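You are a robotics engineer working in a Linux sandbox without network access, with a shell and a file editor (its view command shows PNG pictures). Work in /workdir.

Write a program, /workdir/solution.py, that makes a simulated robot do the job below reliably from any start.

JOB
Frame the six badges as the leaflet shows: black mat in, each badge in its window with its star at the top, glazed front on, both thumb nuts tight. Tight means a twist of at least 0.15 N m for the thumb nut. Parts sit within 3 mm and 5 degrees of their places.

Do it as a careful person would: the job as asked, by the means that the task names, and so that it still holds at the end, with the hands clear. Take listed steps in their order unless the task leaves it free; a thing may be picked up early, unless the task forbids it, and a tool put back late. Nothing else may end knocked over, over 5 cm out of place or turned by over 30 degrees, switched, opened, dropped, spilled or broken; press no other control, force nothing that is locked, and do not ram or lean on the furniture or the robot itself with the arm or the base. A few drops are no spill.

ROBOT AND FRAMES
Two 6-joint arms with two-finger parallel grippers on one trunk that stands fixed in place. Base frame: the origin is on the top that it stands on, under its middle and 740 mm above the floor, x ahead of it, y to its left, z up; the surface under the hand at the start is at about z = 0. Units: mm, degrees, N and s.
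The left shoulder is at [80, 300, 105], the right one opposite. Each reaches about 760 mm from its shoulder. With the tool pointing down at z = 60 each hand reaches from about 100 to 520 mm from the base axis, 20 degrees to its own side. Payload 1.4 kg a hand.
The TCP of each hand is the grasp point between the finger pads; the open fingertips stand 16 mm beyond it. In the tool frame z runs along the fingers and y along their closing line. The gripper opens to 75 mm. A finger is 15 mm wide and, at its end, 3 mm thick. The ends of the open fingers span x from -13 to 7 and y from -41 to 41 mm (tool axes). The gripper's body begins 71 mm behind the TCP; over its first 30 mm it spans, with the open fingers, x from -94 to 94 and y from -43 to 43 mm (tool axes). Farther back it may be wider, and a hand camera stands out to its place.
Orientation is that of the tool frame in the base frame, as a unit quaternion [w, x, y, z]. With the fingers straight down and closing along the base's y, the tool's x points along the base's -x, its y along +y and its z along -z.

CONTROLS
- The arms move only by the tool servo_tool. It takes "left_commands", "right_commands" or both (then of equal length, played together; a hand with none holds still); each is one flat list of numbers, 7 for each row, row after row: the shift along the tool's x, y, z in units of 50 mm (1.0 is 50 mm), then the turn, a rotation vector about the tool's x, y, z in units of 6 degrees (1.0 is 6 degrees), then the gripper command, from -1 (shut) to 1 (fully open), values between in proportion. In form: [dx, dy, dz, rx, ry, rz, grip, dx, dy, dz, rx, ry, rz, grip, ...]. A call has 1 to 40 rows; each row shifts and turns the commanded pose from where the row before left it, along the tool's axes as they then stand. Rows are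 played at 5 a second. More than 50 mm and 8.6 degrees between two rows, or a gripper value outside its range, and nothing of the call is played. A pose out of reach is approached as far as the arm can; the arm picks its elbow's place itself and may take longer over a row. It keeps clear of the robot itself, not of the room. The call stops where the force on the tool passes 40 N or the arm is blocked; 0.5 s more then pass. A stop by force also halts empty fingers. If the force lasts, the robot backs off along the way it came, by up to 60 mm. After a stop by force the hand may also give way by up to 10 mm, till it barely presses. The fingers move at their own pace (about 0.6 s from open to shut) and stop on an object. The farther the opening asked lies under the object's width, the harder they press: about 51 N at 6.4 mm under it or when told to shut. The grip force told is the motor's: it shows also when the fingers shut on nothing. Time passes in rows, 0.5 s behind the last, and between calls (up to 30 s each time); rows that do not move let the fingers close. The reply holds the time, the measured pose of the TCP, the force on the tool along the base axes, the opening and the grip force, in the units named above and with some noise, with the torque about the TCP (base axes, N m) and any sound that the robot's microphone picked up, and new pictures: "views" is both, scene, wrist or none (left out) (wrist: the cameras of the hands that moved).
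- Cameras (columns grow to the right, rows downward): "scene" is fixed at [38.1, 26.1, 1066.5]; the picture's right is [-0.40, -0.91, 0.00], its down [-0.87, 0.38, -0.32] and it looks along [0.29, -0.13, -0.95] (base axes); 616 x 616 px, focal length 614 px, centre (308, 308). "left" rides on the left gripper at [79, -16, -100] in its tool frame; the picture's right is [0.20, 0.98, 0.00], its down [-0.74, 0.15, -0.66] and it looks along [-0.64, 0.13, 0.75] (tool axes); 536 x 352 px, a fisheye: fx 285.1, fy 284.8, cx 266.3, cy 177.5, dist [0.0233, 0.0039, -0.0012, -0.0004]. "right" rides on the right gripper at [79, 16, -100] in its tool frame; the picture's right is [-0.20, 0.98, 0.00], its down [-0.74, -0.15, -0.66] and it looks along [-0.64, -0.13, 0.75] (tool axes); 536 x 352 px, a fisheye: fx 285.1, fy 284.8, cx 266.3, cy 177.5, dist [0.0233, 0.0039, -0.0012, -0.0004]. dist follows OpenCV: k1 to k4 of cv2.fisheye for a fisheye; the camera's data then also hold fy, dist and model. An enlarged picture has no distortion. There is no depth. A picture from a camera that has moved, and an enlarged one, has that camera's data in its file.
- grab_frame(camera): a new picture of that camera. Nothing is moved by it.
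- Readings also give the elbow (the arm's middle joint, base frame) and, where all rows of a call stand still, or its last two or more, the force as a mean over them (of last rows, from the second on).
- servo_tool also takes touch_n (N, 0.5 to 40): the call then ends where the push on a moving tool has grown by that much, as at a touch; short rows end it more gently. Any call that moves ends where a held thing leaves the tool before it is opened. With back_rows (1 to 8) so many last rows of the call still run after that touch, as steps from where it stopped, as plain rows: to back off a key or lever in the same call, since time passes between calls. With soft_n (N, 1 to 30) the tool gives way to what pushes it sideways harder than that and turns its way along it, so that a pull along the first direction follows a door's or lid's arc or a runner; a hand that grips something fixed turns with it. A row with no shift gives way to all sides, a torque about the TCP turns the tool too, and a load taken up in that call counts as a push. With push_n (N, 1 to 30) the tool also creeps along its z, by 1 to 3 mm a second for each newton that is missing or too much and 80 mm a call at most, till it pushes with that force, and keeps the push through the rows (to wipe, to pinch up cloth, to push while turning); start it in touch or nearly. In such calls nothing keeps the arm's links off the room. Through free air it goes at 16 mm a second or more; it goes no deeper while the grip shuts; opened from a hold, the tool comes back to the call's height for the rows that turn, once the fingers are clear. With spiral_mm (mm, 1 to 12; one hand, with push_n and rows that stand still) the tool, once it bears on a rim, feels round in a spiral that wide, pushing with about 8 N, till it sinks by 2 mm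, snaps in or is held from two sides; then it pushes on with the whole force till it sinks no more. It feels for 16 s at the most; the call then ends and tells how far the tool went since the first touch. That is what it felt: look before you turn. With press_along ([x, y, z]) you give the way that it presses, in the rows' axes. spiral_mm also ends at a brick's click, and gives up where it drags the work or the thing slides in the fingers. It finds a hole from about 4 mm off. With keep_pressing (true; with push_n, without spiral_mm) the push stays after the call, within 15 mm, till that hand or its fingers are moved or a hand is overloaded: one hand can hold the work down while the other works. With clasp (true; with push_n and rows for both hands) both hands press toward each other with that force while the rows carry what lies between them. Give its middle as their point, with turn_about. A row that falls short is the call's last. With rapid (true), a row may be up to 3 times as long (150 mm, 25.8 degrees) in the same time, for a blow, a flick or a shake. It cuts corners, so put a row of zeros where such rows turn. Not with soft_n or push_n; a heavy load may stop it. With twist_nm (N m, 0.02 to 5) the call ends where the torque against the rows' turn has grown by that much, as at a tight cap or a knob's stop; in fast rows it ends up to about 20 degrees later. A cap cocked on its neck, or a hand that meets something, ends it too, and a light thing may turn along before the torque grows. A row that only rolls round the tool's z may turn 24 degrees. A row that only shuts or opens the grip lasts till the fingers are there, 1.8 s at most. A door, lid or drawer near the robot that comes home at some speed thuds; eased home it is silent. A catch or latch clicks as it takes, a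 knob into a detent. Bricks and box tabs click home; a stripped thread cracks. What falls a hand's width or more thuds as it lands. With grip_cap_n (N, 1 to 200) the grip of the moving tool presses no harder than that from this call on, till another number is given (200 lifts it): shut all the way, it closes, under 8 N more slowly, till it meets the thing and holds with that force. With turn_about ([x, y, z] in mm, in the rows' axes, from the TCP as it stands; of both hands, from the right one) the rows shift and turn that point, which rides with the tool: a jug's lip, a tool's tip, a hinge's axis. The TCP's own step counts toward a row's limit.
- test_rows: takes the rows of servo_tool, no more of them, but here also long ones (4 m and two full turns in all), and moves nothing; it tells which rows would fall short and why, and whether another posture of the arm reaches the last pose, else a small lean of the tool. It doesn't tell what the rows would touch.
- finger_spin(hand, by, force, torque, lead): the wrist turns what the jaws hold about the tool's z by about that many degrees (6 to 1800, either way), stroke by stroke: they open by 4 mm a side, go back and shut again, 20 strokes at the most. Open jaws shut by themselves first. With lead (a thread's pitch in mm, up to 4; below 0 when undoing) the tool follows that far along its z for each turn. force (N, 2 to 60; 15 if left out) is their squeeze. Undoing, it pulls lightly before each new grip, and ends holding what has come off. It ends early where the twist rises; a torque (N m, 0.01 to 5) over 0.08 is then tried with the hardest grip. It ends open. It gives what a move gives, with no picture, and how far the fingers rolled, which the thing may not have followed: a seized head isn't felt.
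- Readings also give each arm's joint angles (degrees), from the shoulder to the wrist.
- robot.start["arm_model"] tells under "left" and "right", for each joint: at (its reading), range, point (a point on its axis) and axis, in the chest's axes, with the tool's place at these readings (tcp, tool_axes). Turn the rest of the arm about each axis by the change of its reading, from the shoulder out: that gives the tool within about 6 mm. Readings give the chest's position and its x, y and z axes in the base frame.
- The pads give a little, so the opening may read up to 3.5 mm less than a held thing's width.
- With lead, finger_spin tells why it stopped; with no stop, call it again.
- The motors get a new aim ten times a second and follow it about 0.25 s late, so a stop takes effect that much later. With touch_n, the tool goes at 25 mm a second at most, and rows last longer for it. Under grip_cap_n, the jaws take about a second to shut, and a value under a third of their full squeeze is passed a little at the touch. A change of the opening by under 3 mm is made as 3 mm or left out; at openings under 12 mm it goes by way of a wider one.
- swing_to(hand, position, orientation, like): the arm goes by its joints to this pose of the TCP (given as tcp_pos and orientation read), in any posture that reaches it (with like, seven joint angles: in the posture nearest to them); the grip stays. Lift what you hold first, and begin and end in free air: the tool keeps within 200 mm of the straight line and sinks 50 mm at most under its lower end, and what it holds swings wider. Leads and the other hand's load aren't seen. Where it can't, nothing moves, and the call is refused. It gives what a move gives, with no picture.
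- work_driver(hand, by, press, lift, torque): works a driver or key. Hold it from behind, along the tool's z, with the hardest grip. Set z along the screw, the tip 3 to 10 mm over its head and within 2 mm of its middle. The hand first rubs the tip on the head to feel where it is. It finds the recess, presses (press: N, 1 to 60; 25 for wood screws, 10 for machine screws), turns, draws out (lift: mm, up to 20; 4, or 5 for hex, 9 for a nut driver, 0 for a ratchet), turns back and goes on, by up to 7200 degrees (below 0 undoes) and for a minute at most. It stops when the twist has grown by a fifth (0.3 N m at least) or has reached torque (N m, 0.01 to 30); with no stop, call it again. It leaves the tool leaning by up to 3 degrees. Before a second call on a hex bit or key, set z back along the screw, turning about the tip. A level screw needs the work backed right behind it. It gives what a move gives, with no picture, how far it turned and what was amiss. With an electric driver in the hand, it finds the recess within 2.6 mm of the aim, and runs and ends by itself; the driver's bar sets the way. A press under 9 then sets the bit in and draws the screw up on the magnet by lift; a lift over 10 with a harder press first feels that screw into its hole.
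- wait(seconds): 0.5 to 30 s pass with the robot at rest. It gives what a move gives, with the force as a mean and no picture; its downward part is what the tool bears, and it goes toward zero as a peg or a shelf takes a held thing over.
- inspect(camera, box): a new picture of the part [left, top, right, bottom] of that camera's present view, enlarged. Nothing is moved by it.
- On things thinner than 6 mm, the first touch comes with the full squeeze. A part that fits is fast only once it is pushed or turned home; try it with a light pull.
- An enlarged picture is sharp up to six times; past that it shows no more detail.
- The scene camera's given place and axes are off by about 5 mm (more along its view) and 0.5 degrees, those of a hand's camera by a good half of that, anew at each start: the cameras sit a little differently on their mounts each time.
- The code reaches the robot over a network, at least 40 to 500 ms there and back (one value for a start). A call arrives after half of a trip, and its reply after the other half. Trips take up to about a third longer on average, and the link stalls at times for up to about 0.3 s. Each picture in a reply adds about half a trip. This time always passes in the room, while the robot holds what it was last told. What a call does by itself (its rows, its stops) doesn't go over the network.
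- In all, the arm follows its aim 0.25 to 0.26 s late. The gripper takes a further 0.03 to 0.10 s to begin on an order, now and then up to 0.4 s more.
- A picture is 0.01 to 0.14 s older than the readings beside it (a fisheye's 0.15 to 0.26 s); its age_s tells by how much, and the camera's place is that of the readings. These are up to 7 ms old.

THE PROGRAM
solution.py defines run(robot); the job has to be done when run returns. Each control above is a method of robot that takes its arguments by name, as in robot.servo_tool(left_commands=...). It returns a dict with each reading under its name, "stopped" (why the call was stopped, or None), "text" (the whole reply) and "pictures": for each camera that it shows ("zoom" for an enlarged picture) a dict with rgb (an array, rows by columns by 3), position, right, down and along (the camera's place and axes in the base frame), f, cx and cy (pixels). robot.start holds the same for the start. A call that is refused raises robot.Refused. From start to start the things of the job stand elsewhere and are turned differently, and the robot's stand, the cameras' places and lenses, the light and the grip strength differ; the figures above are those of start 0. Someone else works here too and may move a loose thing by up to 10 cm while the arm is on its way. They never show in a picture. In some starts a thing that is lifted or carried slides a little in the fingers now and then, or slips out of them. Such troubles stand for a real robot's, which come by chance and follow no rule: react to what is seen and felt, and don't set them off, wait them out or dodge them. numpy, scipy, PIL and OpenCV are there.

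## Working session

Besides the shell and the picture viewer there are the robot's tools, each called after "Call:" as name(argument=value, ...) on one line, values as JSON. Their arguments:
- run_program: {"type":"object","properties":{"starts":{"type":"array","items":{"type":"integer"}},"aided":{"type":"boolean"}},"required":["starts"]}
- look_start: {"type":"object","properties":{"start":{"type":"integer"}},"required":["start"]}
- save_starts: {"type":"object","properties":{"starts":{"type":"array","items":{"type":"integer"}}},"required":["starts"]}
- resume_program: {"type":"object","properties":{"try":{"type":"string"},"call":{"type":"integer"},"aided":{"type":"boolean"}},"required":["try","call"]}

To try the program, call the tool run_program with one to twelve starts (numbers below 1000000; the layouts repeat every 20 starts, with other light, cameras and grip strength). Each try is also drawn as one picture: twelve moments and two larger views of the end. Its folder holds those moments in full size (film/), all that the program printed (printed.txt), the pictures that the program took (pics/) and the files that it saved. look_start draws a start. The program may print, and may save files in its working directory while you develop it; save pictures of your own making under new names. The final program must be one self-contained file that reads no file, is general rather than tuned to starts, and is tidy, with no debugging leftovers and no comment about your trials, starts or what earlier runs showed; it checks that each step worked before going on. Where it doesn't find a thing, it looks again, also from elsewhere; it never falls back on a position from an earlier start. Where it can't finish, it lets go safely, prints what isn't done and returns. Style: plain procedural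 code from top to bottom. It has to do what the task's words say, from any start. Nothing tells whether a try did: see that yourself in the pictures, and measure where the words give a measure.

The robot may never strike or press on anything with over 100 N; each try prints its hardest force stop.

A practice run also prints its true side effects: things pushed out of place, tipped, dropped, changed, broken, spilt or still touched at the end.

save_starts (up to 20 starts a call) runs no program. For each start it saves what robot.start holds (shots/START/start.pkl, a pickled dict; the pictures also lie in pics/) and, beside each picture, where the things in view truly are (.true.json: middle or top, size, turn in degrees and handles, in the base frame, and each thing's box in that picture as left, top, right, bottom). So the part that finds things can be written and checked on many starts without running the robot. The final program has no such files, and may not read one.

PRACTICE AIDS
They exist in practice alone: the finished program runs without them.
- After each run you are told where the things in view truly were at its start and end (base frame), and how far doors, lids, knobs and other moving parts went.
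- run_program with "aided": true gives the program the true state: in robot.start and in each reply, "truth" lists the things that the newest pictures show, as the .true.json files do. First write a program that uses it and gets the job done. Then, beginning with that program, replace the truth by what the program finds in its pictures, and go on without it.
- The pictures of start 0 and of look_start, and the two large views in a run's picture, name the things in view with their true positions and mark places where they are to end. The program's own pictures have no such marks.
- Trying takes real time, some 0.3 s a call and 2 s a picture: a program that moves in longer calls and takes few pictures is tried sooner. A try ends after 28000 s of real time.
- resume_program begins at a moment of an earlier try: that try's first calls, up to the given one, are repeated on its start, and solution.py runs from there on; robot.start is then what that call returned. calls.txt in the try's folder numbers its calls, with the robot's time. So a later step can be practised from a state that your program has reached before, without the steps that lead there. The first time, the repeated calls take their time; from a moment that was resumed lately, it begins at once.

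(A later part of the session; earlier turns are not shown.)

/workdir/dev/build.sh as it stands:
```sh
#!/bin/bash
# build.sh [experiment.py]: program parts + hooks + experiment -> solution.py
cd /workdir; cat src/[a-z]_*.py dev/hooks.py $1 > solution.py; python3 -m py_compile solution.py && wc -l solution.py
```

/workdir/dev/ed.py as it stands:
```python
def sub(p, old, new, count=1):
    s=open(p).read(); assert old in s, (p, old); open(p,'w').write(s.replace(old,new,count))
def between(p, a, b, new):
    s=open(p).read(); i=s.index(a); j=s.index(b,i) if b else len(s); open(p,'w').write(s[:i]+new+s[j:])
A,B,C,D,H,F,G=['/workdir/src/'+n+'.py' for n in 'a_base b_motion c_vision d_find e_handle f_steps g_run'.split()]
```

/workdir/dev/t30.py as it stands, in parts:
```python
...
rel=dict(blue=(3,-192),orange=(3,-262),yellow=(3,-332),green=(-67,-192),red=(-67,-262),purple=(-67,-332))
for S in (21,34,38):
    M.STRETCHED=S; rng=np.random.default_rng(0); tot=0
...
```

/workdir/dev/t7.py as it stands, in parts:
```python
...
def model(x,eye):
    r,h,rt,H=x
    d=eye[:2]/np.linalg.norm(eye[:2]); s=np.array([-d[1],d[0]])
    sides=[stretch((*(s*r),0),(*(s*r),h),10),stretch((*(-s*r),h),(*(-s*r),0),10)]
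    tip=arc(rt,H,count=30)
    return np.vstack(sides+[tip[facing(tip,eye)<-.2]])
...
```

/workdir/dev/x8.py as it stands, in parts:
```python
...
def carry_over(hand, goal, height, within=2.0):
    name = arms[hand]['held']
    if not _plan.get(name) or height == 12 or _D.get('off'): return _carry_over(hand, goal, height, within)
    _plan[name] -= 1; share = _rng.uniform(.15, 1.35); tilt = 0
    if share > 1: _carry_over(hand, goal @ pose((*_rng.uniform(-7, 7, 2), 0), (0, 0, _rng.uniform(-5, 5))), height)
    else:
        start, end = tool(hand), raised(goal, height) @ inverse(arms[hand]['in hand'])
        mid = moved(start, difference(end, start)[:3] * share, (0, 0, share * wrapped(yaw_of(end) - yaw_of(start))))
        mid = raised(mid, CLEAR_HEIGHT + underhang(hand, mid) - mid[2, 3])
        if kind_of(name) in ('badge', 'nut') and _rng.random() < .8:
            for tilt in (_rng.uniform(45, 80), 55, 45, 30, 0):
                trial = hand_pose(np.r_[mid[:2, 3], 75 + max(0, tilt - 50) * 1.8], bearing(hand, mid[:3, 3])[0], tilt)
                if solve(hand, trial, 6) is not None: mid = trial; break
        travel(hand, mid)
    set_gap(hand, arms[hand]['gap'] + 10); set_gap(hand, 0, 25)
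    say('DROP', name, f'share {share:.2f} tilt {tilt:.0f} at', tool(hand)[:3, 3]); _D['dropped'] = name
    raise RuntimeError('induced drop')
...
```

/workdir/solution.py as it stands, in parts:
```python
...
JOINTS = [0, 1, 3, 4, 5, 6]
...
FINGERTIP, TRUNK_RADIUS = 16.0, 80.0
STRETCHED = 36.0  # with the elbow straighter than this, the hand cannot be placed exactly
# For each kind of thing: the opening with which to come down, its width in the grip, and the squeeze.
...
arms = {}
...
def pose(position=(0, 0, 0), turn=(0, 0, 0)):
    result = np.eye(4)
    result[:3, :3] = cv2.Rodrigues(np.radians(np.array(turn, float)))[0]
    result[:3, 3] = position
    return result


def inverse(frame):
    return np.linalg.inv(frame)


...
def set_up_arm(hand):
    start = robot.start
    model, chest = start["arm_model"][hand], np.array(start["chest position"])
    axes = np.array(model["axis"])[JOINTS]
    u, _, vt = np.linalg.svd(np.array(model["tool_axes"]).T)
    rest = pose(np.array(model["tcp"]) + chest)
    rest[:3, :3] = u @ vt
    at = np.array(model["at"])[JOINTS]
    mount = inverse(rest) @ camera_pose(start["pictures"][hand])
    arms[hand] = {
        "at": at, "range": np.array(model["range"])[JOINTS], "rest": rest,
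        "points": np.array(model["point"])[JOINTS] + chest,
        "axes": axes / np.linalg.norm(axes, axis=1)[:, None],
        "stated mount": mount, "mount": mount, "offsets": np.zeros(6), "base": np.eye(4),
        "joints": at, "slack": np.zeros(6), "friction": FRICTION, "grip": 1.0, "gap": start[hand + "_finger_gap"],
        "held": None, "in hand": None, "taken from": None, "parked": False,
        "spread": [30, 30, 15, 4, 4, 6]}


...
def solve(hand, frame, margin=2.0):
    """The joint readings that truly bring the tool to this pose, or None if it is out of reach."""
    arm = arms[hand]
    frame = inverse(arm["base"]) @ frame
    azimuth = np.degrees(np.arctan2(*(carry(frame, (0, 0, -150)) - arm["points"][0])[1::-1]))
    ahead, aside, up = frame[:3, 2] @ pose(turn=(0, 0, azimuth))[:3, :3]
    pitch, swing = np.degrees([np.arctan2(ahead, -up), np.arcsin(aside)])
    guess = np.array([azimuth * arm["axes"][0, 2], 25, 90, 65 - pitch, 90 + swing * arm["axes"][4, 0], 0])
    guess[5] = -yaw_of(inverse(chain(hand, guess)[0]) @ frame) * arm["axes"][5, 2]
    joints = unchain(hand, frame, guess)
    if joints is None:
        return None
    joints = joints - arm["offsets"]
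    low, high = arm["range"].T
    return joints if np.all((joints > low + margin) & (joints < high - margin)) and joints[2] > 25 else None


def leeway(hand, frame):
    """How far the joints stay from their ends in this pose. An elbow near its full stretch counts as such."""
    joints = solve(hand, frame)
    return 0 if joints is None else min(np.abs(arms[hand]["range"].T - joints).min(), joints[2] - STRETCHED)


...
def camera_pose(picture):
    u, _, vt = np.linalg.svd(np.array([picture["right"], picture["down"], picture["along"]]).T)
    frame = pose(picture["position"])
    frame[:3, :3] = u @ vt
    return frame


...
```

```bash
cd /workdir/dev; python3 - <<'E'
from ed import *
sub(A,"& (joints < high - margin)) and joints[2] > 25 else None","& (joints < high - margin)) else None")
sub(A,'''    return 0 if joints is None else min(np.abs(arms[hand]["range"].T - joints).min(), joints[2] - STRETCHED)''','''    return 0 if joints is None else np.abs(arms[hand]["range"].T - joints).min()''')
sub(A,'''"""How far the joints stay from their ends in this pose. An elbow near its full stretch counts as such."""''','''"""How far the joints stay from their ends in this pose."""''')
sub(A,'''    mount = inverse(rest) @ camera_pose(start["pictures"][hand])
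''','''    limits = np.array(model["range"], float)[JOINTS]
    limits[2, 0] = STRETCHED
    mount = inverse(rest) @ camera_pose(start["pictures"][hand])
''')
sub(A,'"range": np.array(model["range"])[JOINTS],','"range": limits,')
sub(A,"STRETCHED = 36.0","STRETCHED = 35.0")
sub('/workdir/dev/x8.py',"_rng.random() < .8:","_rng.random() < .5:")
E
sed -i 's/^for S in (21,34,38):/for S in (35,):/; s/arms.update(copy.deepcopy(st\[.arms.\])); things.clear()/arms.update(copy.deepcopy(st["arms"])); [a["range"].__setitem__((2,0),S) for a in arms.values()]; things.clear()/' t30.py; python3 t30.py | tail -26; cd ..; dev/build.sh dev/x8.py; python3 -m pyflakes solution.py 2>/dev/null | head; rm -rf tmp/src_034; cp -r src tmp/src_034
```

```text
35 028_start72 [342.  51.] r4 r0 r0 -- r0 r0 r12 l0 l0 --
35 028_start73 [288.  59.] r0 l0 r0 r0 r0 r0 r0 l0 l0 --
35 028_start74 [338.  51.] r0 l0 r0 -- r0 r0 r0 l0 l0 --
35 028_start75 [343.  66.] r0 r0 r0 -- r0 r0 r0 l0 l0 --
35 028_start76 [336.  66.] r2 l0 r0 -- r0 r0 r0 l0 l0 --
35 028_start77 [333.  56.] r0 l0 r0 -- r0 r0 r0 l0 l0 --
35 028_start78 [337.  73.] r2 r0 r0 -- r0 r0 r0 l0 l0 --
35 028_start79 [339.  53.] r2 r0 r0 -- r0 r0 r0 l0 l0 --
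35 028_start80 [338.  22.] r0 r0 r0 r0 r0 r0 r0 l0 l0 --
35 028_start81 [291.  13.] r0 r0 r0 r0 r0 r0 r0 l0 l0 --
35 028_start83 [342. 161.] r10 l0 -- l0 r0 -- l0 l0 l0 l0
35 028_start87 [297.  65.] r0 r0 r0 r0 r0 r0 r0 l0 l0 --
35 026_start40 [340.  20.] r0 r0 r0 r0 r0 r0 r0 l0 l0 --
35 026_start41 [288.  -9.] r0 r0 r0 r0 r0 r0 r0 l0 l0 --
35 026_start42 [346.  52.] r0 r0 r0 -- r0 r0 r0 l0 l0 --
35 026_start43 [339. 165.] r10 l0 -- l0 r0 -- l0 l0 l0 l0
35 026_start44 [338.  58.] r2 r0 r0 -- r0 r0 r0 l0 l0 --
35 026_start45 [340. 156.] r12 l0 -- l0 r0 -- l0 l0 l0 l0
35 026_start46 [335.   1.] r0 r0 r0 r2 r0 r0 r0 l0 l0 --
35 026_start47 [296.  68.] r0 r0 r0 r0 r0 r0 r0 l0 l0 --
35 026_start49 [333. 171.] r12 l0 -- l0 r0 -- l0 -- l0 l0
35 026_start51 [294.  65.] r0 r0 r0 r0 r0 r0 r0 l0 l0 --
35 026_start52 [340.  47.] r4 r0 r0 -- r0 r0 -- l0 l0 --
35 026_start53 [283.  61.] r0 r0 r0 r0 r0 r0 r0 l0 l0 --
35 relays 40
1710 solution.py
```

Call:
run_program(starts=[84,85,86,88,89,90,91,92,93,94,95,96], aided=true)

```text
start 84: the program ran to its end; ended at 1338 s after 601 calls; force stops 0; side effects: none; picture: runs/034_start84/film.png
truly, at the start (base frame, mm): window mat middle [459.0, -202.0, 21.0], turned -90.0 degrees; glazed front middle [439.0, 318.0, 27.0], turned -90.0 degrees; red souvenir badge middle [275.0, -202.0, 20.0], turned -55.0 degrees; yellow souvenir badge middle [345.0, -272.0, 20.0], turned -140.0 degrees; green souvenir badge middle [275.0, -132.0, 20.0], turned -70.0 degrees; blue souvenir badge middle [345.0, -132.0, 20.0], turned -115.0 degrees; purple souvenir badge middle [275.0, -272.0, 20.0], turned -30.0 degrees; orange souvenir badge middle [345.0, -202.0, 20.0], turned -130.0 degrees; thumb nut middle [292.0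, 275.0, 16.0], turned -90.0 degrees; thumb nut middle [292.0, 355.0, 16.0], turned -90.0 degrees; badge frame work board middle [387.0, 60.0, 10.0], turned -90.0 degrees; shadow box middle [342.0, 60.0, 30.0], turned -90.0 degrees; badge frame leaflet middle [642.0, 28.0, 133.0], turned -90.0 degrees
truly, at the end (base frame, mm): window mat middle [341.0, 60.0, 17.0], turned -90.0 degrees; glazed front middle [342.0, 60.0, 35.0], turned -90.0 degrees; red souvenir badge middle [372.0, 121.0, 19.0], turned -89.0 degrees; yellow souvenir badge middle [372.0, 61.0, 19.0], turned -89.0 degrees; green souvenir badge middle [372.0, 0.0, 19.0], turned -90.0 degrees; blue souvenir badge middle [310.0, 121.0, 19.0], turned -90.0 degrees; purple souvenir badge middle [310.0, 59.0, 19.0], turned -90.0 degrees; orange souvenir badge middle [309.0, -1.0, 19.0], turned -89.0 degrees; thumb nut middle [341.0, 166.0, 55.0], turned -131.0 degrees; thumb nut middle [342.0, -44.0, 55.0], turned -23.0 degrees; shadow box middle [342.0, 61.0, 30.0], turned -90.0 degrees; badge frame work board middle [387.0, 60.0, 10.0], turned -90.0 degrees
Trouble: induced drop.
Trouble: induced drop.
Trouble: induced drop.
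Trouble: induced drop.
Trouble: induced drop.
The badges are framed.

start 85: the program ran to its end; ended at 2154 s after 878 calls; force stops 0; side effects: none; picture: runs/034_start85/film.png
truly, at the start (base frame, mm): window mat middle [459.0, -102.0, 21.0], turned -90.0 degrees; glazed front middle [439.0, 418.0, 27.0], turned -90.0 degrees; red souvenir badge middle [275.0, -102.0, 20.0], turned -55.0 degrees; yellow souvenir badge middle [345.0, -172.0, 20.0], turned -140.0 degrees; green souvenir badge middle [275.0, -32.0, 20.0], turned -70.0 degrees; blue souvenir badge middle [345.0, -32.0, 20.0], turned -115.0 degrees; purple souvenir badge middle [275.0, -172.0, 20.0], turned -30.0 degrees; orange souvenir badge middle [345.0, -102.0, 20.0], turned -130.0 degrees; thumb nut middle [292.0, 375.0, 16.0], turned -90.0 degrees; thumb nut middle [292.0, 455.0, 16.0], turned -90.0 degrees; badge frame work board middle [387.0, 160.0, 10.0], turned -90.0 degrees; shadow box middle [342.0, 160.0, 30.0], turned -90.0 degrees; badge frame leaflet middle [642.0, 160.0, 133.0], turned -90.0 degrees
truly, at the end (base frame, mm): window mat middle [343.0, 161.0, 17.0], turned -90.0 degrees; glazed front middle [343.0, 160.0, 35.0], turned -90.0 degrees; red souvenir badge middle [374.0, 222.0, 19.0], turned -90.0 degrees; yellow souvenir badge middle [373.0, 161.0, 19.0], turned -90.0 degrees; green souvenir badge middle [374.0, 99.0, 19.0], turned -90.0 degrees; blue souvenir badge middle [312.0, 221.0, 19.0], turned -90.0 degrees; purple souvenir badge middle [312.0, 160.0, 19.0], turned -90.0 degrees; orange souvenir badge middle [312.0, 100.0, 19.0], turned -91.0 degrees; thumb nut middle [207.0, -102.0, 7.0], turned -70.0 degrees; thumb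 nut middle [342.0, 265.0, 55.0], turned -35.0 degrees; shadow box middle [342.0, 160.0, 30.0], turned -90.0 degrees; badge frame work board middle [387.0, 160.0, 10.0], turned -90.0 degrees; badge frame leaflet middle [642.0, 160.0, 133.0], turned -90.0 degrees
Trouble: induced drop.
Trouble: induced drop.
Trouble: induced drop.
Trouble: the fingers missed the blue.
Trouble: induced drop.
Trouble: induced drop.
Trouble: induced drop.
Trouble: the left hand does not see the nut in the other.
Trouble: the left hand does not see the nut in the other.
Trouble: the left hand does not see the nut in the other.
Trouble: the left hand does not see the nut in the other.
Trouble: a move was stopped: stopped in row 6 (right hand): the held thing left the tool; the commanded pose is now the measured one.
Trouble: the left hand does not see the nut in the other.
Trouble: the left hand does not see the nut in the other.
Trouble: the left hand does not see the nut in the other.
Not done: the right nut.

start 86: the program ran to its end; ended at 1711 s after 705 calls; force stops 0; side effects: none; picture: runs/034_start86/film.png
truly, at the start (base frame, mm): window mat middle [459.0, -252.0, 21.0], turned -90.0 degrees; glazed front middle [439.0, 268.0, 27.0], turned -90.0 degrees; red souvenir badge middle [275.0, -252.0, 20.0], turned -55.0 degrees; yellow souvenir badge middle [345.0, -322.0, 20.0], turned -140.0 degrees; green souvenir badge middle [275.0, -182.0, 20.0], turned -70.0 degrees; blue souvenir badge middle [345.0, -182.0, 20.0], turned -115.0 degrees; purple souvenir badge middle [275.0, -322.0, 20.0], turned -30.0 degrees; orange souvenir badge middle [345.0, -252.0, 20.0], turned -130.0 degrees; thumb nut middle [292.0, 225.0, 16.0], turned -90.0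 degrees; thumb nut middle [292.0, 305.0, 16.0], turned -90.0 degrees; badge frame work board middle [387.0, 10.0, 10.0], turned -90.0 degrees; shadow box middle [342.0, 10.0, 30.0], turned -90.0 degrees; badge frame leaflet middle [642.0, 10.0, 133.0], turned -90.0 degrees
truly, at the end (base frame, mm): window mat middle [343.0, 10.0, 17.0], turned -90.0 degrees; glazed front middle [343.0, 8.0, 35.0], turned -90.0 degrees; green souvenir badge middle [374.0, -51.0, 19.0], turned -90.0 degrees; orange souvenir badge middle [313.0, -52.0, 19.0], turned -91.0 degrees; thumb nut middle [342.0, -96.0, 55.0], turned 42.0 degrees; thumb nut middle [343.0, 114.0, 55.0], turned 62.0 degrees; shadow box middle [343.0, 9.0, 30.0], turned -90.0 degrees; badge frame work board middle [387.0, 10.0, 10.0], turned -90.0 degrees
Trouble: induced drop.
Trouble: induced drop.
Trouble: induced drop.
Trouble: induced drop.
Trouble: induced drop.
Trouble: the right hand does not see the nut in the other.
Trouble: induced drop.
The badges are framed.

start 88: the program ran to its end; ended at 811 s after 364 calls; force stops 0; side effects: none; picture: runs/034_start88/film.png
truly, at the start (base frame, mm): window mat middle [459.0, -202.0, 21.0], turned -90.0 degrees; glazed front middle [439.0, 318.0, 27.0], turned -90.0 degrees; red souvenir badge middle [275.0, -202.0, 20.0], turned -55.0 degrees; yellow souvenir badge middle [345.0, -272.0, 20.0], turned -140.0 degrees; green souvenir badge middle [275.0, -132.0, 20.0], turned -70.0 degrees; blue souvenir badge middle [345.0, -132.0, 20.0], turned -115.0 degrees; purple souvenir badge middle [275.0, -272.0, 20.0], turned -30.0 degrees; orange souvenir badge middle [345.0, -202.0, 20.0], turned -130.0 degrees; thumb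 nut middle [292.0, 275.0, 16.0], turned -90.0 degrees; thumb nut middle [292.0, 355.0, 16.0], turned -90.0 degrees; badge frame work board middle [387.0, 60.0, 10.0], turned -90.0 degrees; shadow box middle [342.0, 60.0, 30.0], turned -90.0 degrees; badge frame leaflet middle [642.0, 60.0, 133.0], turned -90.0 degrees
truly, at the end (base frame, mm): window mat middle [344.0, 58.0, 17.0], turned -90.0 degrees; glazed front middle [439.0, 318.0, 27.0], turned -90.0 degrees; red souvenir badge middle [373.0, 120.0, 19.0], turned -90.0 degrees; yellow souvenir badge middle [374.0, 59.0, 19.0], turned -92.0 degrees; green souvenir badge middle [375.0, -2.0, 19.0], turned -90.0 degrees; blue souvenir badge middle [365.0, -115.0, 18.0], turned -130.0 degrees; purple souvenir badge middle [661.0, -566.0, 4.0], turned 170.0 degrees; orange souvenir badge middle [313.0, -2.0, 19.0], turned -88.0 degrees; thumb nut middle [292.0, 275.0, 16.0], turned -90.0 degrees; thumb nut middle [292.0, 355.0, 16.0], turned -90.0 degrees; lanyard peg middle [180.0, 777.0, 32.0], turned -90.0 degrees; lanyard peg middle [130.0, 777.0, 32.0], turned -90.0 degrees; drying block middle [155.0, 802.0, 8.0], turned -90.0 degrees; lanyard peg middle [130.0, 827.0, 32.0], turned -90.0 degrees; shadow box middle [343.0, 59.0, 30.0], turned -90.0 degrees
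Trouble: induced drop.
Trouble: a move was stopped: stopped in row 10 (left hand): the held thing left the tool; the commanded pose is now the measured one.
Trouble: the red is not where it was.
Trouble: induced drop.
Trouble: induced drop.
 in persist
    free_hands()
    ~~~~~~~~~~^^
  File "solution.py", line 1690, in free_hands
    _D['mishaps'] = _D.get('mishaps', 0) + 1; checkpoint(f"mishap{_D['mishaps']}"); _free_hands()
                                                                                    ~~~~~~~~~~~^^
  File "solution.py", line 1292, in free_hands
    search(lost)
    ~~~~~~^^^^^^
  File "solution.py", line 1696, in search
    if 'nowhere' in str(e): checkpoint('lost'); raise KeyError(str(e))
                                                ^^^^^^^^^^^^^^^^^^^^^^
KeyError: 'the purple is nowhere to be seen'

start 89: the program ran to its end; ended at 809 s after 342 calls; force stops 0; side effects: frame purple is still touched; picture: runs/034_start89/film.png
truly, at the start (base frame, mm): window mat middle [459.0, -102.0, 21.0], turned -90.0 degrees; glazed front middle [439.0, 418.0, 27.0], turned -90.0 degrees; red souvenir badge middle [275.0, -102.0, 20.0], turned -55.0 degrees; yellow souvenir badge middle [345.0, -172.0, 20.0], turned -140.0 degrees; green souvenir badge middle [275.0, -32.0, 20.0], turned -70.0 degrees; blue souvenir badge middle [345.0, -32.0, 20.0], turned -115.0 degrees; purple souvenir badge middle [275.0, -172.0, 20.0], turned -30.0 degrees; orange souvenir badge middle [345.0, -102.0, 20.0], turned -130.0 degrees; thumb nut middle [292.0, 375.0, 16.0], turned -90.0 degrees; thumb nut middle [292.0, 455.0, 16.0], turned -90.0 degrees; badge frame work board middle [387.0, 160.0, 10.0], turned -90.0 degrees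; shadow box middle [342.0, 160.0, 30.0], turned -90.0 degrees; badge frame leaflet middle [642.0, 160.0, 133.0], turned -90.0 degrees
truly, at the end (base frame, mm): window mat middle [342.0, 160.0, 17.0], turned -90.0 degrees; glazed front middle [439.0, 418.0, 27.0], turned -90.0 degrees; red souvenir badge middle [373.0, 221.0, 19.0], turned -91.0 degrees; yellow souvenir badge middle [373.0, 160.0, 19.0], turned -90.0 degrees; green souvenir badge middle [374.0, 99.0, 19.0], turned -90.0 degrees; blue souvenir badge middle [345.0, -32.0, 20.0], turned -115.0 degrees; purple souvenir badge middle [32.0, 55.0, 21.0], turned 157.0 degrees; orange souvenir badge middle [311.0, 100.0, 19.0], turned -90.0 degrees; thumb nut middle [292.0, 375.0, 16.0], turned -90.0 degrees; thumb nut middle [292.0, 455.0, 16.0], turned -90.0 degrees; lanyard peg middle [130.0, 877.0, 32.0], turned -90.0 degrees; drying block middle [155.0, 902.0, 8.0], turned -90.0 degrees; shadow box middle [342.0, 160.0, 30.0], turned -90.0 degrees
Trouble: induced drop.
Trouble: induced drop.
Trouble: induced drop.
 in persist
    free_hands()
    ~~~~~~~~~~^^
  File "solution.py", line 1690, in free_hands
    _D['mishaps'] = _D.get('mishaps', 0) + 1; checkpoint(f"mishap{_D['mishaps']}"); _free_hands()
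                                                                                    ~~~~~~~~~~~^^
  File "solution.py", line 1292, in free_hands
    search(lost)
    ~~~~~~^^^^^^
  File "solution.py", line 1696, in search
    if 'nowhere' in str(e): checkpoint('lost'); raise KeyError(str(e))
                                                ^^^^^^^^^^^^^^^^^^^^^^
KeyError: 'the purple is nowhere to be seen'

start 90: the program ran to its end; ended at 1803 s after 790 calls; force stops 0; side effects: none; picture: runs/034_start90/film.png
truly, at the start (base frame, mm): window mat middle [459.0, -252.0, 21.0], turned -90.0 degrees; glazed front middle [439.0, 268.0, 27.0], turned -90.0 degrees; red souvenir badge middle [275.0, -252.0, 20.0], turned -55.0 degrees; yellow souvenir badge middle [345.0, -322.0, 20.0], turned -140.0 degrees; green souvenir badge middle [275.0, -182.0, 20.0], turned -70.0 degrees; blue souvenir badge middle [345.0, -182.0, 20.0], turned -115.0 degrees; purple souvenir badge middle [275.0, -322.0, 20.0], turned -30.0 degrees; orange souvenir badge middle [345.0, -252.0, 20.0], turned -130.0 degrees; thumb nut middle [292.0, 225.0, 16.0], turned -90.0 degrees; thumb nut middle [292.0, 305.0, 16.0], turned -90.0 degrees; badge frame work board middle [387.0, 10.0, 10.0], turned -90.0 degrees; shadow box middle [342.0, 10.0, 30.0], turned -90.0 degrees; badge frame leaflet middle [642.0, 10.0, 133.0], turned -90.0 degrees
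truly, at the end (base frame, mm): window mat middle [343.0, 11.0, 17.0], turned -90.0 degrees; glazed front middle [342.0, 11.0, 35.0], turned -90.0 degrees; red souvenir badge middle [374.0, 72.0, 19.0], turned -91.0 degrees; yellow souvenir badge middle [373.0, 10.0, 19.0], turned -90.0 degrees; green souvenir badge middle [373.0, -51.0, 19.0], turned -90.0 degrees; blue souvenir badge middle [312.0, 72.0, 19.0], turned -89.0 degrees; purple souvenir badge middle [312.0, 12.0, 19.0], turned -92.0 degrees; orange souvenir badge middle [312.0, -50.0, 19.0], turned -90.0 degrees; thumb nut middle [224.0, 33.0, 7.0], turned -109.0 degrees; thumb nut middle [342.0, 116.0, 55.0], turned 132.0 degrees; shadow box middle [342.0, 11.0, 30.0], turned -90.0 degrees; badge frame work board middle [387.0, 10.0, 10.0], turned -90.0 degrees
Trouble: induced drop.
Trouble: induced drop.
Trouble: induced drop.
Trouble: induced drop.
Trouble: induced drop.
Trouble: induced drop.
Trouble: the left hand does not see the nut in the other.
Trouble: the left hand does not see the nut in the other.
Trouble: the left hand does not see the nut in the other.
Trouble: the left hand does not see the nut in the other.
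Trouble: the left hand does not see the nut in the other.
Trouble: the left hand does not see the nut in the other.
Trouble: a move was stopped: stopped in row 5 (right hand): the held thing left the tool; the commanded pose is now the measured one.
Trouble: induced drop.
Not done: the right nut.

start 91: the program ran to its end; ended at 1083 s after 512 calls; force stops 0; side effects: none; picture: runs/034_start91/film.png
truly, at the start (base frame, mm): window mat middle [409.0, -202.0, 21.0], turned -90.0 degrees; glazed front middle [389.0, 318.0, 27.0], turned -90.0 degrees; red souvenir badge middle [225.0, -202.0, 20.0], turned -55.0 degrees; yellow souvenir badge middle [295.0, -272.0, 20.0], turned -140.0 degrees; green souvenir badge middle [225.0, -132.0, 20.0], turned -70.0 degrees; blue souvenir badge middle [295.0, -132.0, 20.0], turned -115.0 degrees; purple souvenir badge middle [225.0, -272.0, 20.0], turned -30.0 degrees; orange souvenir badge middle [295.0, -202.0, 20.0], turned -130.0 degrees; thumb nut middle [242.0, 275.0, 16.0], turned -90.0 degrees; thumb nut middle [242.0, 355.0, 16.0], turned -90.0 degrees; badge frame work board middle [337.0, 60.0, 10.0], turned -90.0 degrees; shadow box middle [292.0, 60.0, 30.0], turned -90.0 degrees; badge frame leaflet middle [592.0, 60.0, 133.0], turned -90.0 degrees
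truly, at the end (base frame, mm): window mat middle [293.0, 60.0, 17.0], turned -90.0 degrees; glazed front middle [293.0, 59.0, 35.0], turned -90.0 degrees; red souvenir badge middle [324.0, 120.0, 19.0], turned -90.0 degrees; yellow souvenir badge middle [324.0, 59.0, 19.0], turned -90.0 degrees; green souvenir badge middle [324.0, -2.0, 19.0], turned -90.0 degrees; blue souvenir badge middle [263.0, 122.0, 19.0], turned -90.0 degrees; purple souvenir badge middle [262.0, 59.0, 19.0], turned -91.0 degrees; orange souvenir badge middle [262.0, -2.0, 19.0], turned -92.0 degrees; thumb nut middle [292.0, 164.0, 55.0], turned -10.0 degrees; thumb nut middle [292.0, -46.0, 55.0], turned -18.0 degrees; shadow box middle [292.0, 59.0, 30.0], turned -90.0 degrees; badge frame work board middle [337.0, 60.0, 10.0], turned -90.0 degrees; badge frame leaflet middle [592.0, 60.0, 133.0], turned -90.0 degrees
Trouble: induced drop.
Trouble: induced drop.
Trouble: induced drop.
Trouble: induced drop.
Trouble: induced drop.
The badges are framed.

start 92: the program ran to its end; ended at 1162 s after 553 calls; force stops 0; side effects: none; picture: runs/034_start92/film.png
truly, at the start (base frame, mm): window mat middle [459.0, -202.0, 21.0], turned -90.0 degrees; glazed front middle [439.0, 318.0, 27.0], turned -90.0 degrees; red souvenir badge middle [275.0, -202.0, 20.0], turned -55.0 degrees; yellow souvenir badge middle [345.0, -272.0, 20.0], turned -140.0 degrees; green souvenir badge middle [275.0, -132.0, 20.0], turned -70.0 degrees; blue souvenir badge middle [345.0, -132.0, 20.0], turned -115.0 degrees; purple souvenir badge middle [275.0, -272.0, 20.0], turned -30.0 degrees; orange souvenir badge middle [345.0, -202.0, 20.0], turned -130.0 degrees; thumb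 nut middle [292.0, 275.0, 16.0], turned -90.0 degrees; thumb nut middle [292.0, 355.0, 16.0], turned -90.0 degrees; badge frame work board middle [387.0, 60.0, 10.0], turned -90.0 degrees; shadow box middle [342.0, 60.0, 30.0], turned -90.0 degrees; badge frame leaflet middle [642.0, 60.0, 133.0], turned -90.0 degrees
truly, at the end (base frame, mm): window mat middle [342.0, 60.0, 17.0], turned -90.0 degrees; glazed front middle [343.0, 59.0, 35.0], turned -90.0 degrees; red souvenir badge middle [373.0, 121.0, 19.0], turned -90.0 degrees; yellow souvenir badge middle [372.0, 60.0, 19.0], turned -91.0 degrees; green souvenir badge middle [373.0, -1.0, 19.0], turned -90.0 degrees; blue souvenir badge middle [312.0, 121.0, 19.0], turned -90.0 degrees; purple souvenir badge middle [311.0, 61.0, 19.0], turned -91.0 degrees; orange souvenir badge middle [312.0, -1.0, 19.0], turned -90.0 degrees; thumb nut middle [342.0, 165.0, 55.0], turned -56.0 degrees; thumb nut middle [342.0, -45.0, 55.0], turned -75.0 degrees; shadow box middle [342.0, 60.0, 30.0], turned -90.0 degrees; badge frame work board middle [387.0, 60.0, 10.0], turned -90.0 degrees
Trouble: induced drop.
Trouble: induced drop.
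Trouble: induced drop.
Trouble: induced drop.
Trouble: induced drop.
Trouble: induced drop.
The badges are framed.

start 93: the program ran to its end; ended at 1774 s after 792 calls; force stops 0; side effects: none; picture: runs/034_start93/film.png
truly, at the start (base frame, mm): window mat middle [409.0, -202.0, 21.0], turned -90.0 degrees; glazed front middle [389.0, 318.0, 27.0], turned -90.0 degrees; red souvenir badge middle [225.0, -202.0, 20.0], turned -55.0 degrees; yellow souvenir badge middle [295.0, -272.0, 20.0], turned -140.0 degrees; green souvenir badge middle [225.0, -132.0, 20.0], turned -70.0 degrees; blue souvenir badge middle [295.0, -132.0, 20.0], turned -115.0 degrees; purple souvenir badge middle [225.0, -272.0, 20.0], turned -30.0 degrees; orange souvenir badge middle [295.0, -202.0, 20.0], turned -130.0 degrees; thumb nut middle [242.0, 275.0, 16.0], turned -90.0 degrees; thumb nut middle [242.0, 355.0, 16.0], turned -90.0 degrees; badge frame work board middle [337.0, 60.0, 10.0], turned -90.0 degrees; shadow box middle [292.0, 60.0, 30.0], turned -90.0 degrees; badge frame leaflet middle [592.0, 60.0, 133.0], turned -90.0 degrees
truly, at the end (base frame, mm): window mat middle [292.0, 61.0, 17.0], turned -90.0 degrees; glazed front middle [293.0, 61.0, 35.0], turned -90.0 degrees; red souvenir badge middle [323.0, 122.0, 19.0], turned -90.0 degrees; yellow souvenir badge middle [323.0, 61.0, 19.0], turned -90.0 degrees; green souvenir badge middle [323.0, 0.0, 19.0], turned -89.0 degrees; blue souvenir badge middle [261.0, 122.0, 19.0], turned -90.0 degrees; purple souvenir badge middle [261.0, 61.0, 19.0], turned -90.0 degrees; orange souvenir badge middle [261.0, 0.0, 19.0], turned -90.0 degrees; thumb nut middle [293.0, 166.0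, 55.0], turned -65.0 degrees; thumb nut middle [292.0, -44.0, 55.0], turned 18.0 degrees; shadow box middle [292.0, 61.0, 30.0], turned -90.0 degrees; badge frame work board middle [337.0, 60.0, 10.0], turned -90.0 degrees; badge frame leaflet middle [592.0, 60.0, 133.0], turned -90.0 degrees
Trouble: induced drop.
Trouble: the fingers missed the yellow.
Trouble: induced drop.
Trouble: induced drop.
Trouble: induced drop.
Trouble: the right hand does not see the nut in the other.
Trouble: induced drop.
Trouble: induced drop.
Trouble: not on its stud.
Trouble: the stud for the right nut does not show.
Trouble: a move was stopped: stopped in row 7 (right hand): the held thing left the tool; the commanded pose is now the measured one.
The badges are framed.

start 94: the program ran to its end; ended at 1633 s after 693 calls; force stops 0; side effects: none; picture: runs/034_start94/film.png
truly, at the start (base frame, mm): window mat middle [459.0, -202.0, 21.0], turned -90.0 degrees; glazed front middle [439.0, 318.0, 27.0], turned -90.0 degrees; red souvenir badge middle [275.0, -202.0, 20.0], turned -55.0 degrees; yellow souvenir badge middle [345.0, -272.0, 20.0], turned -140.0 degrees; green souvenir badge middle [275.0, -132.0, 20.0], turned -70.0 degrees; blue souvenir badge middle [345.0, -132.0, 20.0], turned -115.0 degrees; purple souvenir badge middle [275.0, -272.0, 20.0], turned -30.0 degrees; orange souvenir badge middle [345.0, -202.0, 20.0], turned -130.0 degrees; thumb nut middle [292.0, 275.0, 16.0], turned -90.0 degrees; thumb nut middle [292.0, 355.0, 16.0], turned -90.0 degrees; badge frame work board middle [387.0, 60.0, 10.0], turned -90.0 degrees; shadow box middle [342.0, 60.0, 30.0], turned -90.0 degrees; badge frame leaflet middle [642.0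, 60.0, 133.0], turned -90.0 degrees
truly, at the end (base frame, mm): window mat middle [343.0, 61.0, 17.0], turned -90.0 degrees; glazed front middle [343.0, 59.0, 35.0], turned -90.0 degrees; red souvenir badge middle [374.0, 121.0, 19.0], turned -90.0 degrees; yellow souvenir badge middle [373.0, 60.0, 19.0], turned -90.0 degrees; green souvenir badge middle [373.0, 0.0, 19.0], turned -90.0 degrees; blue souvenir badge middle [313.0, 123.0, 19.0], turned -90.0 degrees; purple souvenir badge middle [311.0, 60.0, 19.0], turned -90.0 degrees; orange souvenir badge middle [312.0, -1.0, 19.0], turned -91.0 degrees; thumb nut middle [201.0, -83.0, 7.0], turned 45.0 degrees; thumb nut middle [292.0, 355.0, 16.0], turned -90.0 degrees; shadow box middle [342.0, 60.0, 30.0], turned -90.0 degrees; badge frame work board middle [387.0, 60.0, 10.0], turned -90.0 degrees
Trouble: induced drop.
Trouble: induced drop.
Trouble: induced drop.
Trouble: induced drop.
Trouble: the left hand does not see the nut in the other.
Trouble: the left hand does not see the nut in the other.
Trouble: the left hand does not see the nut in the other.
Trouble: the left hand does not see the nut in the other.
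Trouble: the left hand does not see the nut in the other.
Trouble: the left hand does not see the nut in the other.
Trouble: the left hand does not see the nut in the other.
Not done: the left nut, the right nut.

start 95: the program ran to its end; ended at 1913 s after 841 calls; force stops 0; side effects: none; picture: runs/034_start95/film.png
truly, at the start (base frame, mm): window mat middle [459.0, -202.0, 21.0], turned -90.0 degrees; glazed front middle [439.0, 318.0, 27.0], turned -90.0 degrees; red souvenir badge middle [275.0, -202.0, 20.0], turned -55.0 degrees; yellow souvenir badge middle [345.0, -272.0, 20.0], turned -140.0 degrees; green souvenir badge middle [275.0, -132.0, 20.0], turned -70.0 degrees; blue souvenir badge middle [345.0, -132.0, 20.0], turned -115.0 degrees; purple souvenir badge middle [275.0, -272.0, 20.0], turned -30.0 degrees; orange souvenir badge middle [345.0, -202.0, 20.0], turned -130.0 degrees; thumb nut middle [292.0, 275.0, 16.0], turned -90.0 degrees; thumb nut middle [292.0, 355.0, 16.0], turned -90.0 degrees; badge frame work board middle [387.0, 60.0, 10.0], turned -90.0 degrees; shadow box middle [342.0, 60.0, 30.0], turned -90.0 degrees; badge frame leaflet middle [642.0, 60.0, 133.0], turned -90.0 degrees
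truly, at the end (base frame, mm): window mat middle [342.0, 58.0, 17.0], turned -90.0 degrees; glazed front middle [343.0, 60.0, 35.0], turned -90.0 degrees; red souvenir badge middle [373.0, 120.0, 19.0], turned -90.0 degrees; yellow souvenir badge middle [372.0, 58.0, 19.0], turned -90.0 degrees; green souvenir badge middle [373.0, -3.0, 19.0], turned -90.0 degrees; blue souvenir badge middle [311.0, 118.0, 19.0], turned -90.0 degrees; purple souvenir badge middle [311.0, 58.0, 19.0], turned -90.0 degrees; orange souvenir badge middle [310.0, -3.0, 19.0], turned -90.0 degrees; thumb nut middle [342.0, -46.0, 55.0], turned -53.0 degrees; thumb nut middle [342.0, 164.0, 55.0], turned 162.0 degrees; shadow box middle [342.0, 59.0, 30.0], turned -90.0 degrees; badge frame work board middle [387.0, 60.0, 10.0], turned -90.0 degrees
Trouble: the right hand did not arrive.
Trouble: the right hand did not arrive.
Trouble: the right hand did not arrive.
Trouble: the right hand did not arrive.
Trouble: the right hand did not arrive.
Trouble: induced drop.
Trouble: induced drop.
Trouble: induced drop.
Trouble: induced drop.
Trouble: induced drop.
Trouble: induced drop.
The badges are framed.

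start 96: the program ran to its end; ended at 706 s after 293 calls; force stops 0; side effects: none; picture: runs/034_start96/film.png
truly, at the start (base frame, mm): window mat middle [459.0, -202.0, 21.0], turned -90.0 degrees; glazed front middle [439.0, 318.0, 27.0], turned -90.0 degrees; red souvenir badge middle [275.0, -202.0, 20.0], turned -55.0 degrees; yellow souvenir badge middle [345.0, -272.0, 20.0], turned -140.0 degrees; green souvenir badge middle [275.0, -132.0, 20.0], turned -70.0 degrees; blue souvenir badge middle [345.0, -132.0, 20.0], turned -115.0 degrees; purple souvenir badge middle [275.0, -272.0, 20.0], turned -30.0 degrees; orange souvenir badge middle [345.0, -202.0, 20.0], turned -130.0 degrees; thumb nut middle [292.0, 275.0, 16.0], turned -90.0 degrees; thumb nut middle [292.0, 355.0, 16.0], turned -90.0 degrees; badge frame work board middle [387.0, 60.0, 10.0], turned -90.0 degrees; shadow box middle [342.0, 60.0, 30.0], turned -90.0 degrees; badge frame leaflet middle [642.0, 60.0, 133.0], turned -90.0 degrees
truly, at the end (base frame, mm): window mat middle [342.0, 59.0, 17.0], turned -90.0 degrees; glazed front middle [439.0, 318.0, 27.0], turned -90.0 degrees; red souvenir badge middle [372.0, 121.0, 19.0], turned -90.0 degrees; yellow souvenir badge middle [373.0, 60.0, 19.0], turned -91.0 degrees; green souvenir badge middle [372.0, -3.0, 19.0], turned -89.0 degrees; blue souvenir badge middle [345.0, -133.0, 20.0], turned -115.0 degrees; purple souvenir badge middle [275.0, -272.0, 20.0], turned -30.0 degrees; orange souvenir badge middle [315.0, -192.0, 17.0], turned -140.0 degrees; thumb nut middle [292.0, 275.0, 16.0], turned -90.0 degrees; thumb nut middle [292.0, 355.0, 16.0], turned -90.0 degrees; lanyard peg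 middle [180.0, 777.0, 32.0], turned -90.0 degrees; lanyard peg middle [130.0, 777.0, 32.0], turned -90.0 degrees; drying block middle [155.0, 802.0, 8.0], turned -90.0 degrees; lanyard peg middle [130.0, 827.0, 32.0], turned -90.0 degrees; shadow box middle [342.0, 60.0, 30.0], turned -90.0 degrees
Trouble: induced drop.
Trouble: induced drop.
 in persist
    free_hands()
    ~~~~~~~~~~^^
  File "solution.py", line 1690, in free_hands
    _D['mishaps'] = _D.get('mishaps', 0) + 1; checkpoint(f"mishap{_D['mishaps']}"); _free_hands()
                                                                                    ~~~~~~~~~~~^^
  File "solution.py", line 1292, in free_hands
    search(lost)
    ~~~~~~^^^^^^
  File "solution.py", line 1696, in search
    if 'nowhere' in str(e): checkpoint('lost'); raise KeyError(str(e))
                                                ^^^^^^^^^^^^^^^^^^^^^^
KeyError: 'the orange is nowhere to be seen'
```

```bash
cd /workdir; grep -nE 'LAG|!!|XX|unwind|STEP' runs/034_start95/log.txt | cut -c1-260 | head -40
```

```text
32:[ 43  101s] !! servo_tool {} | right hand out of reach, approached as far as the arm can: row 4 (row 4: joint 4 at its end (1 is at the shoulder); short by 4.0 mm and 4.0 degrees) gaps 75.0 75.0
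33:[ 43  101s]   LAG right 99 [  7.01 -14.14  16.96   3.82   0.54 -78.19] at [48.07 46.9  37.51 81.44 87.1  59.07]
34:[ 43  101s] > unwind right
35:[ 44  102s] XX calibrate the right hand did not arrive
37:[ 55  127s]   LAG right 14 [-0.04 -0.48 -2.23 -0.14 -0.86 -1.12] at [-24.27   2.26 107.03  70.2   89.35 -10.72]
42:[ 66  151s]   LAG left 12 [ 0.6   1.12  1.06 -0.46 -0.11  0.44] at [39.09 31.18 61.56 85.34 90.4  -2.13]
55:[ 76  175s]   LAG left 14 [-0.2   0.64 -2.82 -0.6   0.34  0.12] at [39.6  44.44 53.38 84.72 89.97 -1.62]
63:[ 82  193s]   LAG right 13 [-0.09  1.71 -0.81  2.67 -0.25 -0.63] at [ 58.58  47.15  40.27  83.02  87.71 -70.63]
67:[ 85  203s] !! servo_tool {} | right hand out of reach, approached as far as the arm can: row 30 (row 30: joint 4 at its end (1 is at the shoulder); short by 10.0 mm and 2.0 degrees) gaps 75.0 75.0
68:[ 85  203s]   LAG right 18 [ 0.24 -1.15 -1.63  1.98 -0.92  3.48] at [47.67 47.65 39.42 82.49 87.69 65.91]
72:[ 87  206s] !! servo_tool {} | right hand out of reach, approached as far as the arm can: row 5 (row 5: joint 4 at its end (1 is at the shoulder); short by 14.0 mm and 8.0 degrees) gaps 75.0 75.0
73:[ 87  206s]   LAG right 84 [  6.64 -13.12  15.57   2.15   0.75 -70.26] at [48.56 45.13 39.69 82.41 87.07 52.57]
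74:[ 87  206s] > unwind right
75:[ 88  207s] XX calibrate the right hand did not arrive
77:[ 99  232s]   LAG right 16 [-0.22 -1.11 -2.5   0.86 -0.6  -1.16] at [-23.9    5.14 102.96  70.56  88.5  -10.45]
98:[123  293s]   LAG right 14 [-0.45 -1.56  0.71  0.97  1.82 -0.59] at [53.75 47.28 37.2  81.23 85.84  0.82]
108:[131  313s] !! servo_tool {} | right hand out of reach, approached as far as the arm can: row 7 (row 7: joint 4 at its end (1 is at the shoulder); short by 7.0 mm and 3.0 degrees) gaps 75.0 75.0
109:[131  313s]   LAG right 78 [  6.28 -10.52  15.29   3.13   0.75 -63.26] at [48.88 43.35 38.76 82.51 87.05 44.76]
110:[131  313s] > unwind right
111:[132  315s] XX calibrate the right hand did not arrive
113:[143  340s]   LAG right 30 [-1.47 -0.95 -5.32  4.61  1.3  -2.98] at [-22.53   4.77 106.66  66.25  86.84  -8.9 ]
130:[164  389s]   LAG left 16 [-0.41  0.84 -3.15 -0.69  0.78 -0.16] at [39.81 44.28 53.6  84.86 89.52 -1.06]
135:[167  400s]   LAG right 12 [-0.5  -1.12 -0.06  0.91  1.35 -0.21] at [53.76 47.16 37.31 81.34 86.32 -0.26]
142:[173  417s]   LAG right 13 [ 0.25 -0.8   1.79  1.83 -0.21  0.78] at [47.64 46.76 36.78 81.86 87.14 68.67]
146:[175  420s] !! servo_tool {} | right hand out of reach, approached as far as the arm can: row 7 (row 7: joint 4 at its end (1 is at the shoulder); short by 3.0 mm and 4.0 degrees) gaps 75.0 75.0
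147:[175  420s]   LAG right 75 [  6.36  -9.92  14.77   2.86   0.55 -63.95] at [48.75 42.78 39.22 82.76 87.09 45.2 ]
148:[175  420s] > unwind right
149:[176  421s] XX calibrate the right hand did not arrive
151:[187  446s]   LAG right 14 [-0.34 -0.05 -2.51  0.25 -1.15 -1.39] at [-23.74   3.77 103.9   70.49  88.95 -10.74]
172:[211  508s]   LAG right 14 [-0.31 -1.75  0.66  0.31  2.09 -0.44] at [53.6  47.36 37.3  81.61 85.42 -0.33]
176:[214  514s]   LAG right 12 [ 0.21  0.87  0.32  1.78 -0.55 -0.26] at [ 58.28  47.45  39.93  83.15  87.97 -71.56]
183:[219  530s] !! servo_tool {} | right hand out of reach, approached as far as the arm can: row 6 (row 6: joint 4 at its end (1 is at the shoulder); short by 6.0 mm and 3.0 degrees) gaps 75.0 75.0
184:[219  530s]   LAG right 88 [  6.6  -12.67  16.12   3.3    1.02 -69.59] at [48.59 45.65 37.69 82.52 86.79 51.18]
185:[219  530s] > unwind right
186:[220  531s] XX calibrate the right hand did not arrive
188:[231  556s]   LAG right 29 [-1.71 -1.05 -5.05  3.37  1.17 -2.81] at [-22.07   5.93 105.04  67.67  86.76  -9.16]
218:[263  639s] !! servo_tool {} | right hand out of reach, approached as far as the arm can: row 16 (row 16: joint 4 at its end (1 is at the shoulder); short by 4.0 mm and 2.0 degrees) gaps 75.0 75.0
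222:[265  644s]   LAG right 27 [ 0.13  1.97 -6.28 -0.61 -0.06  0.61] at [53.06 47.4  47.05 70.93 87.71 -1.64]
226:[266  644s] STEP get_ready True
232:[269  655s]   LAG right 14 [-0.91 -0.89  0.47  2.48 -0.63 -0.19] at [12.85 41.73 49.72 82.15 88.35 -1.1 ]
```

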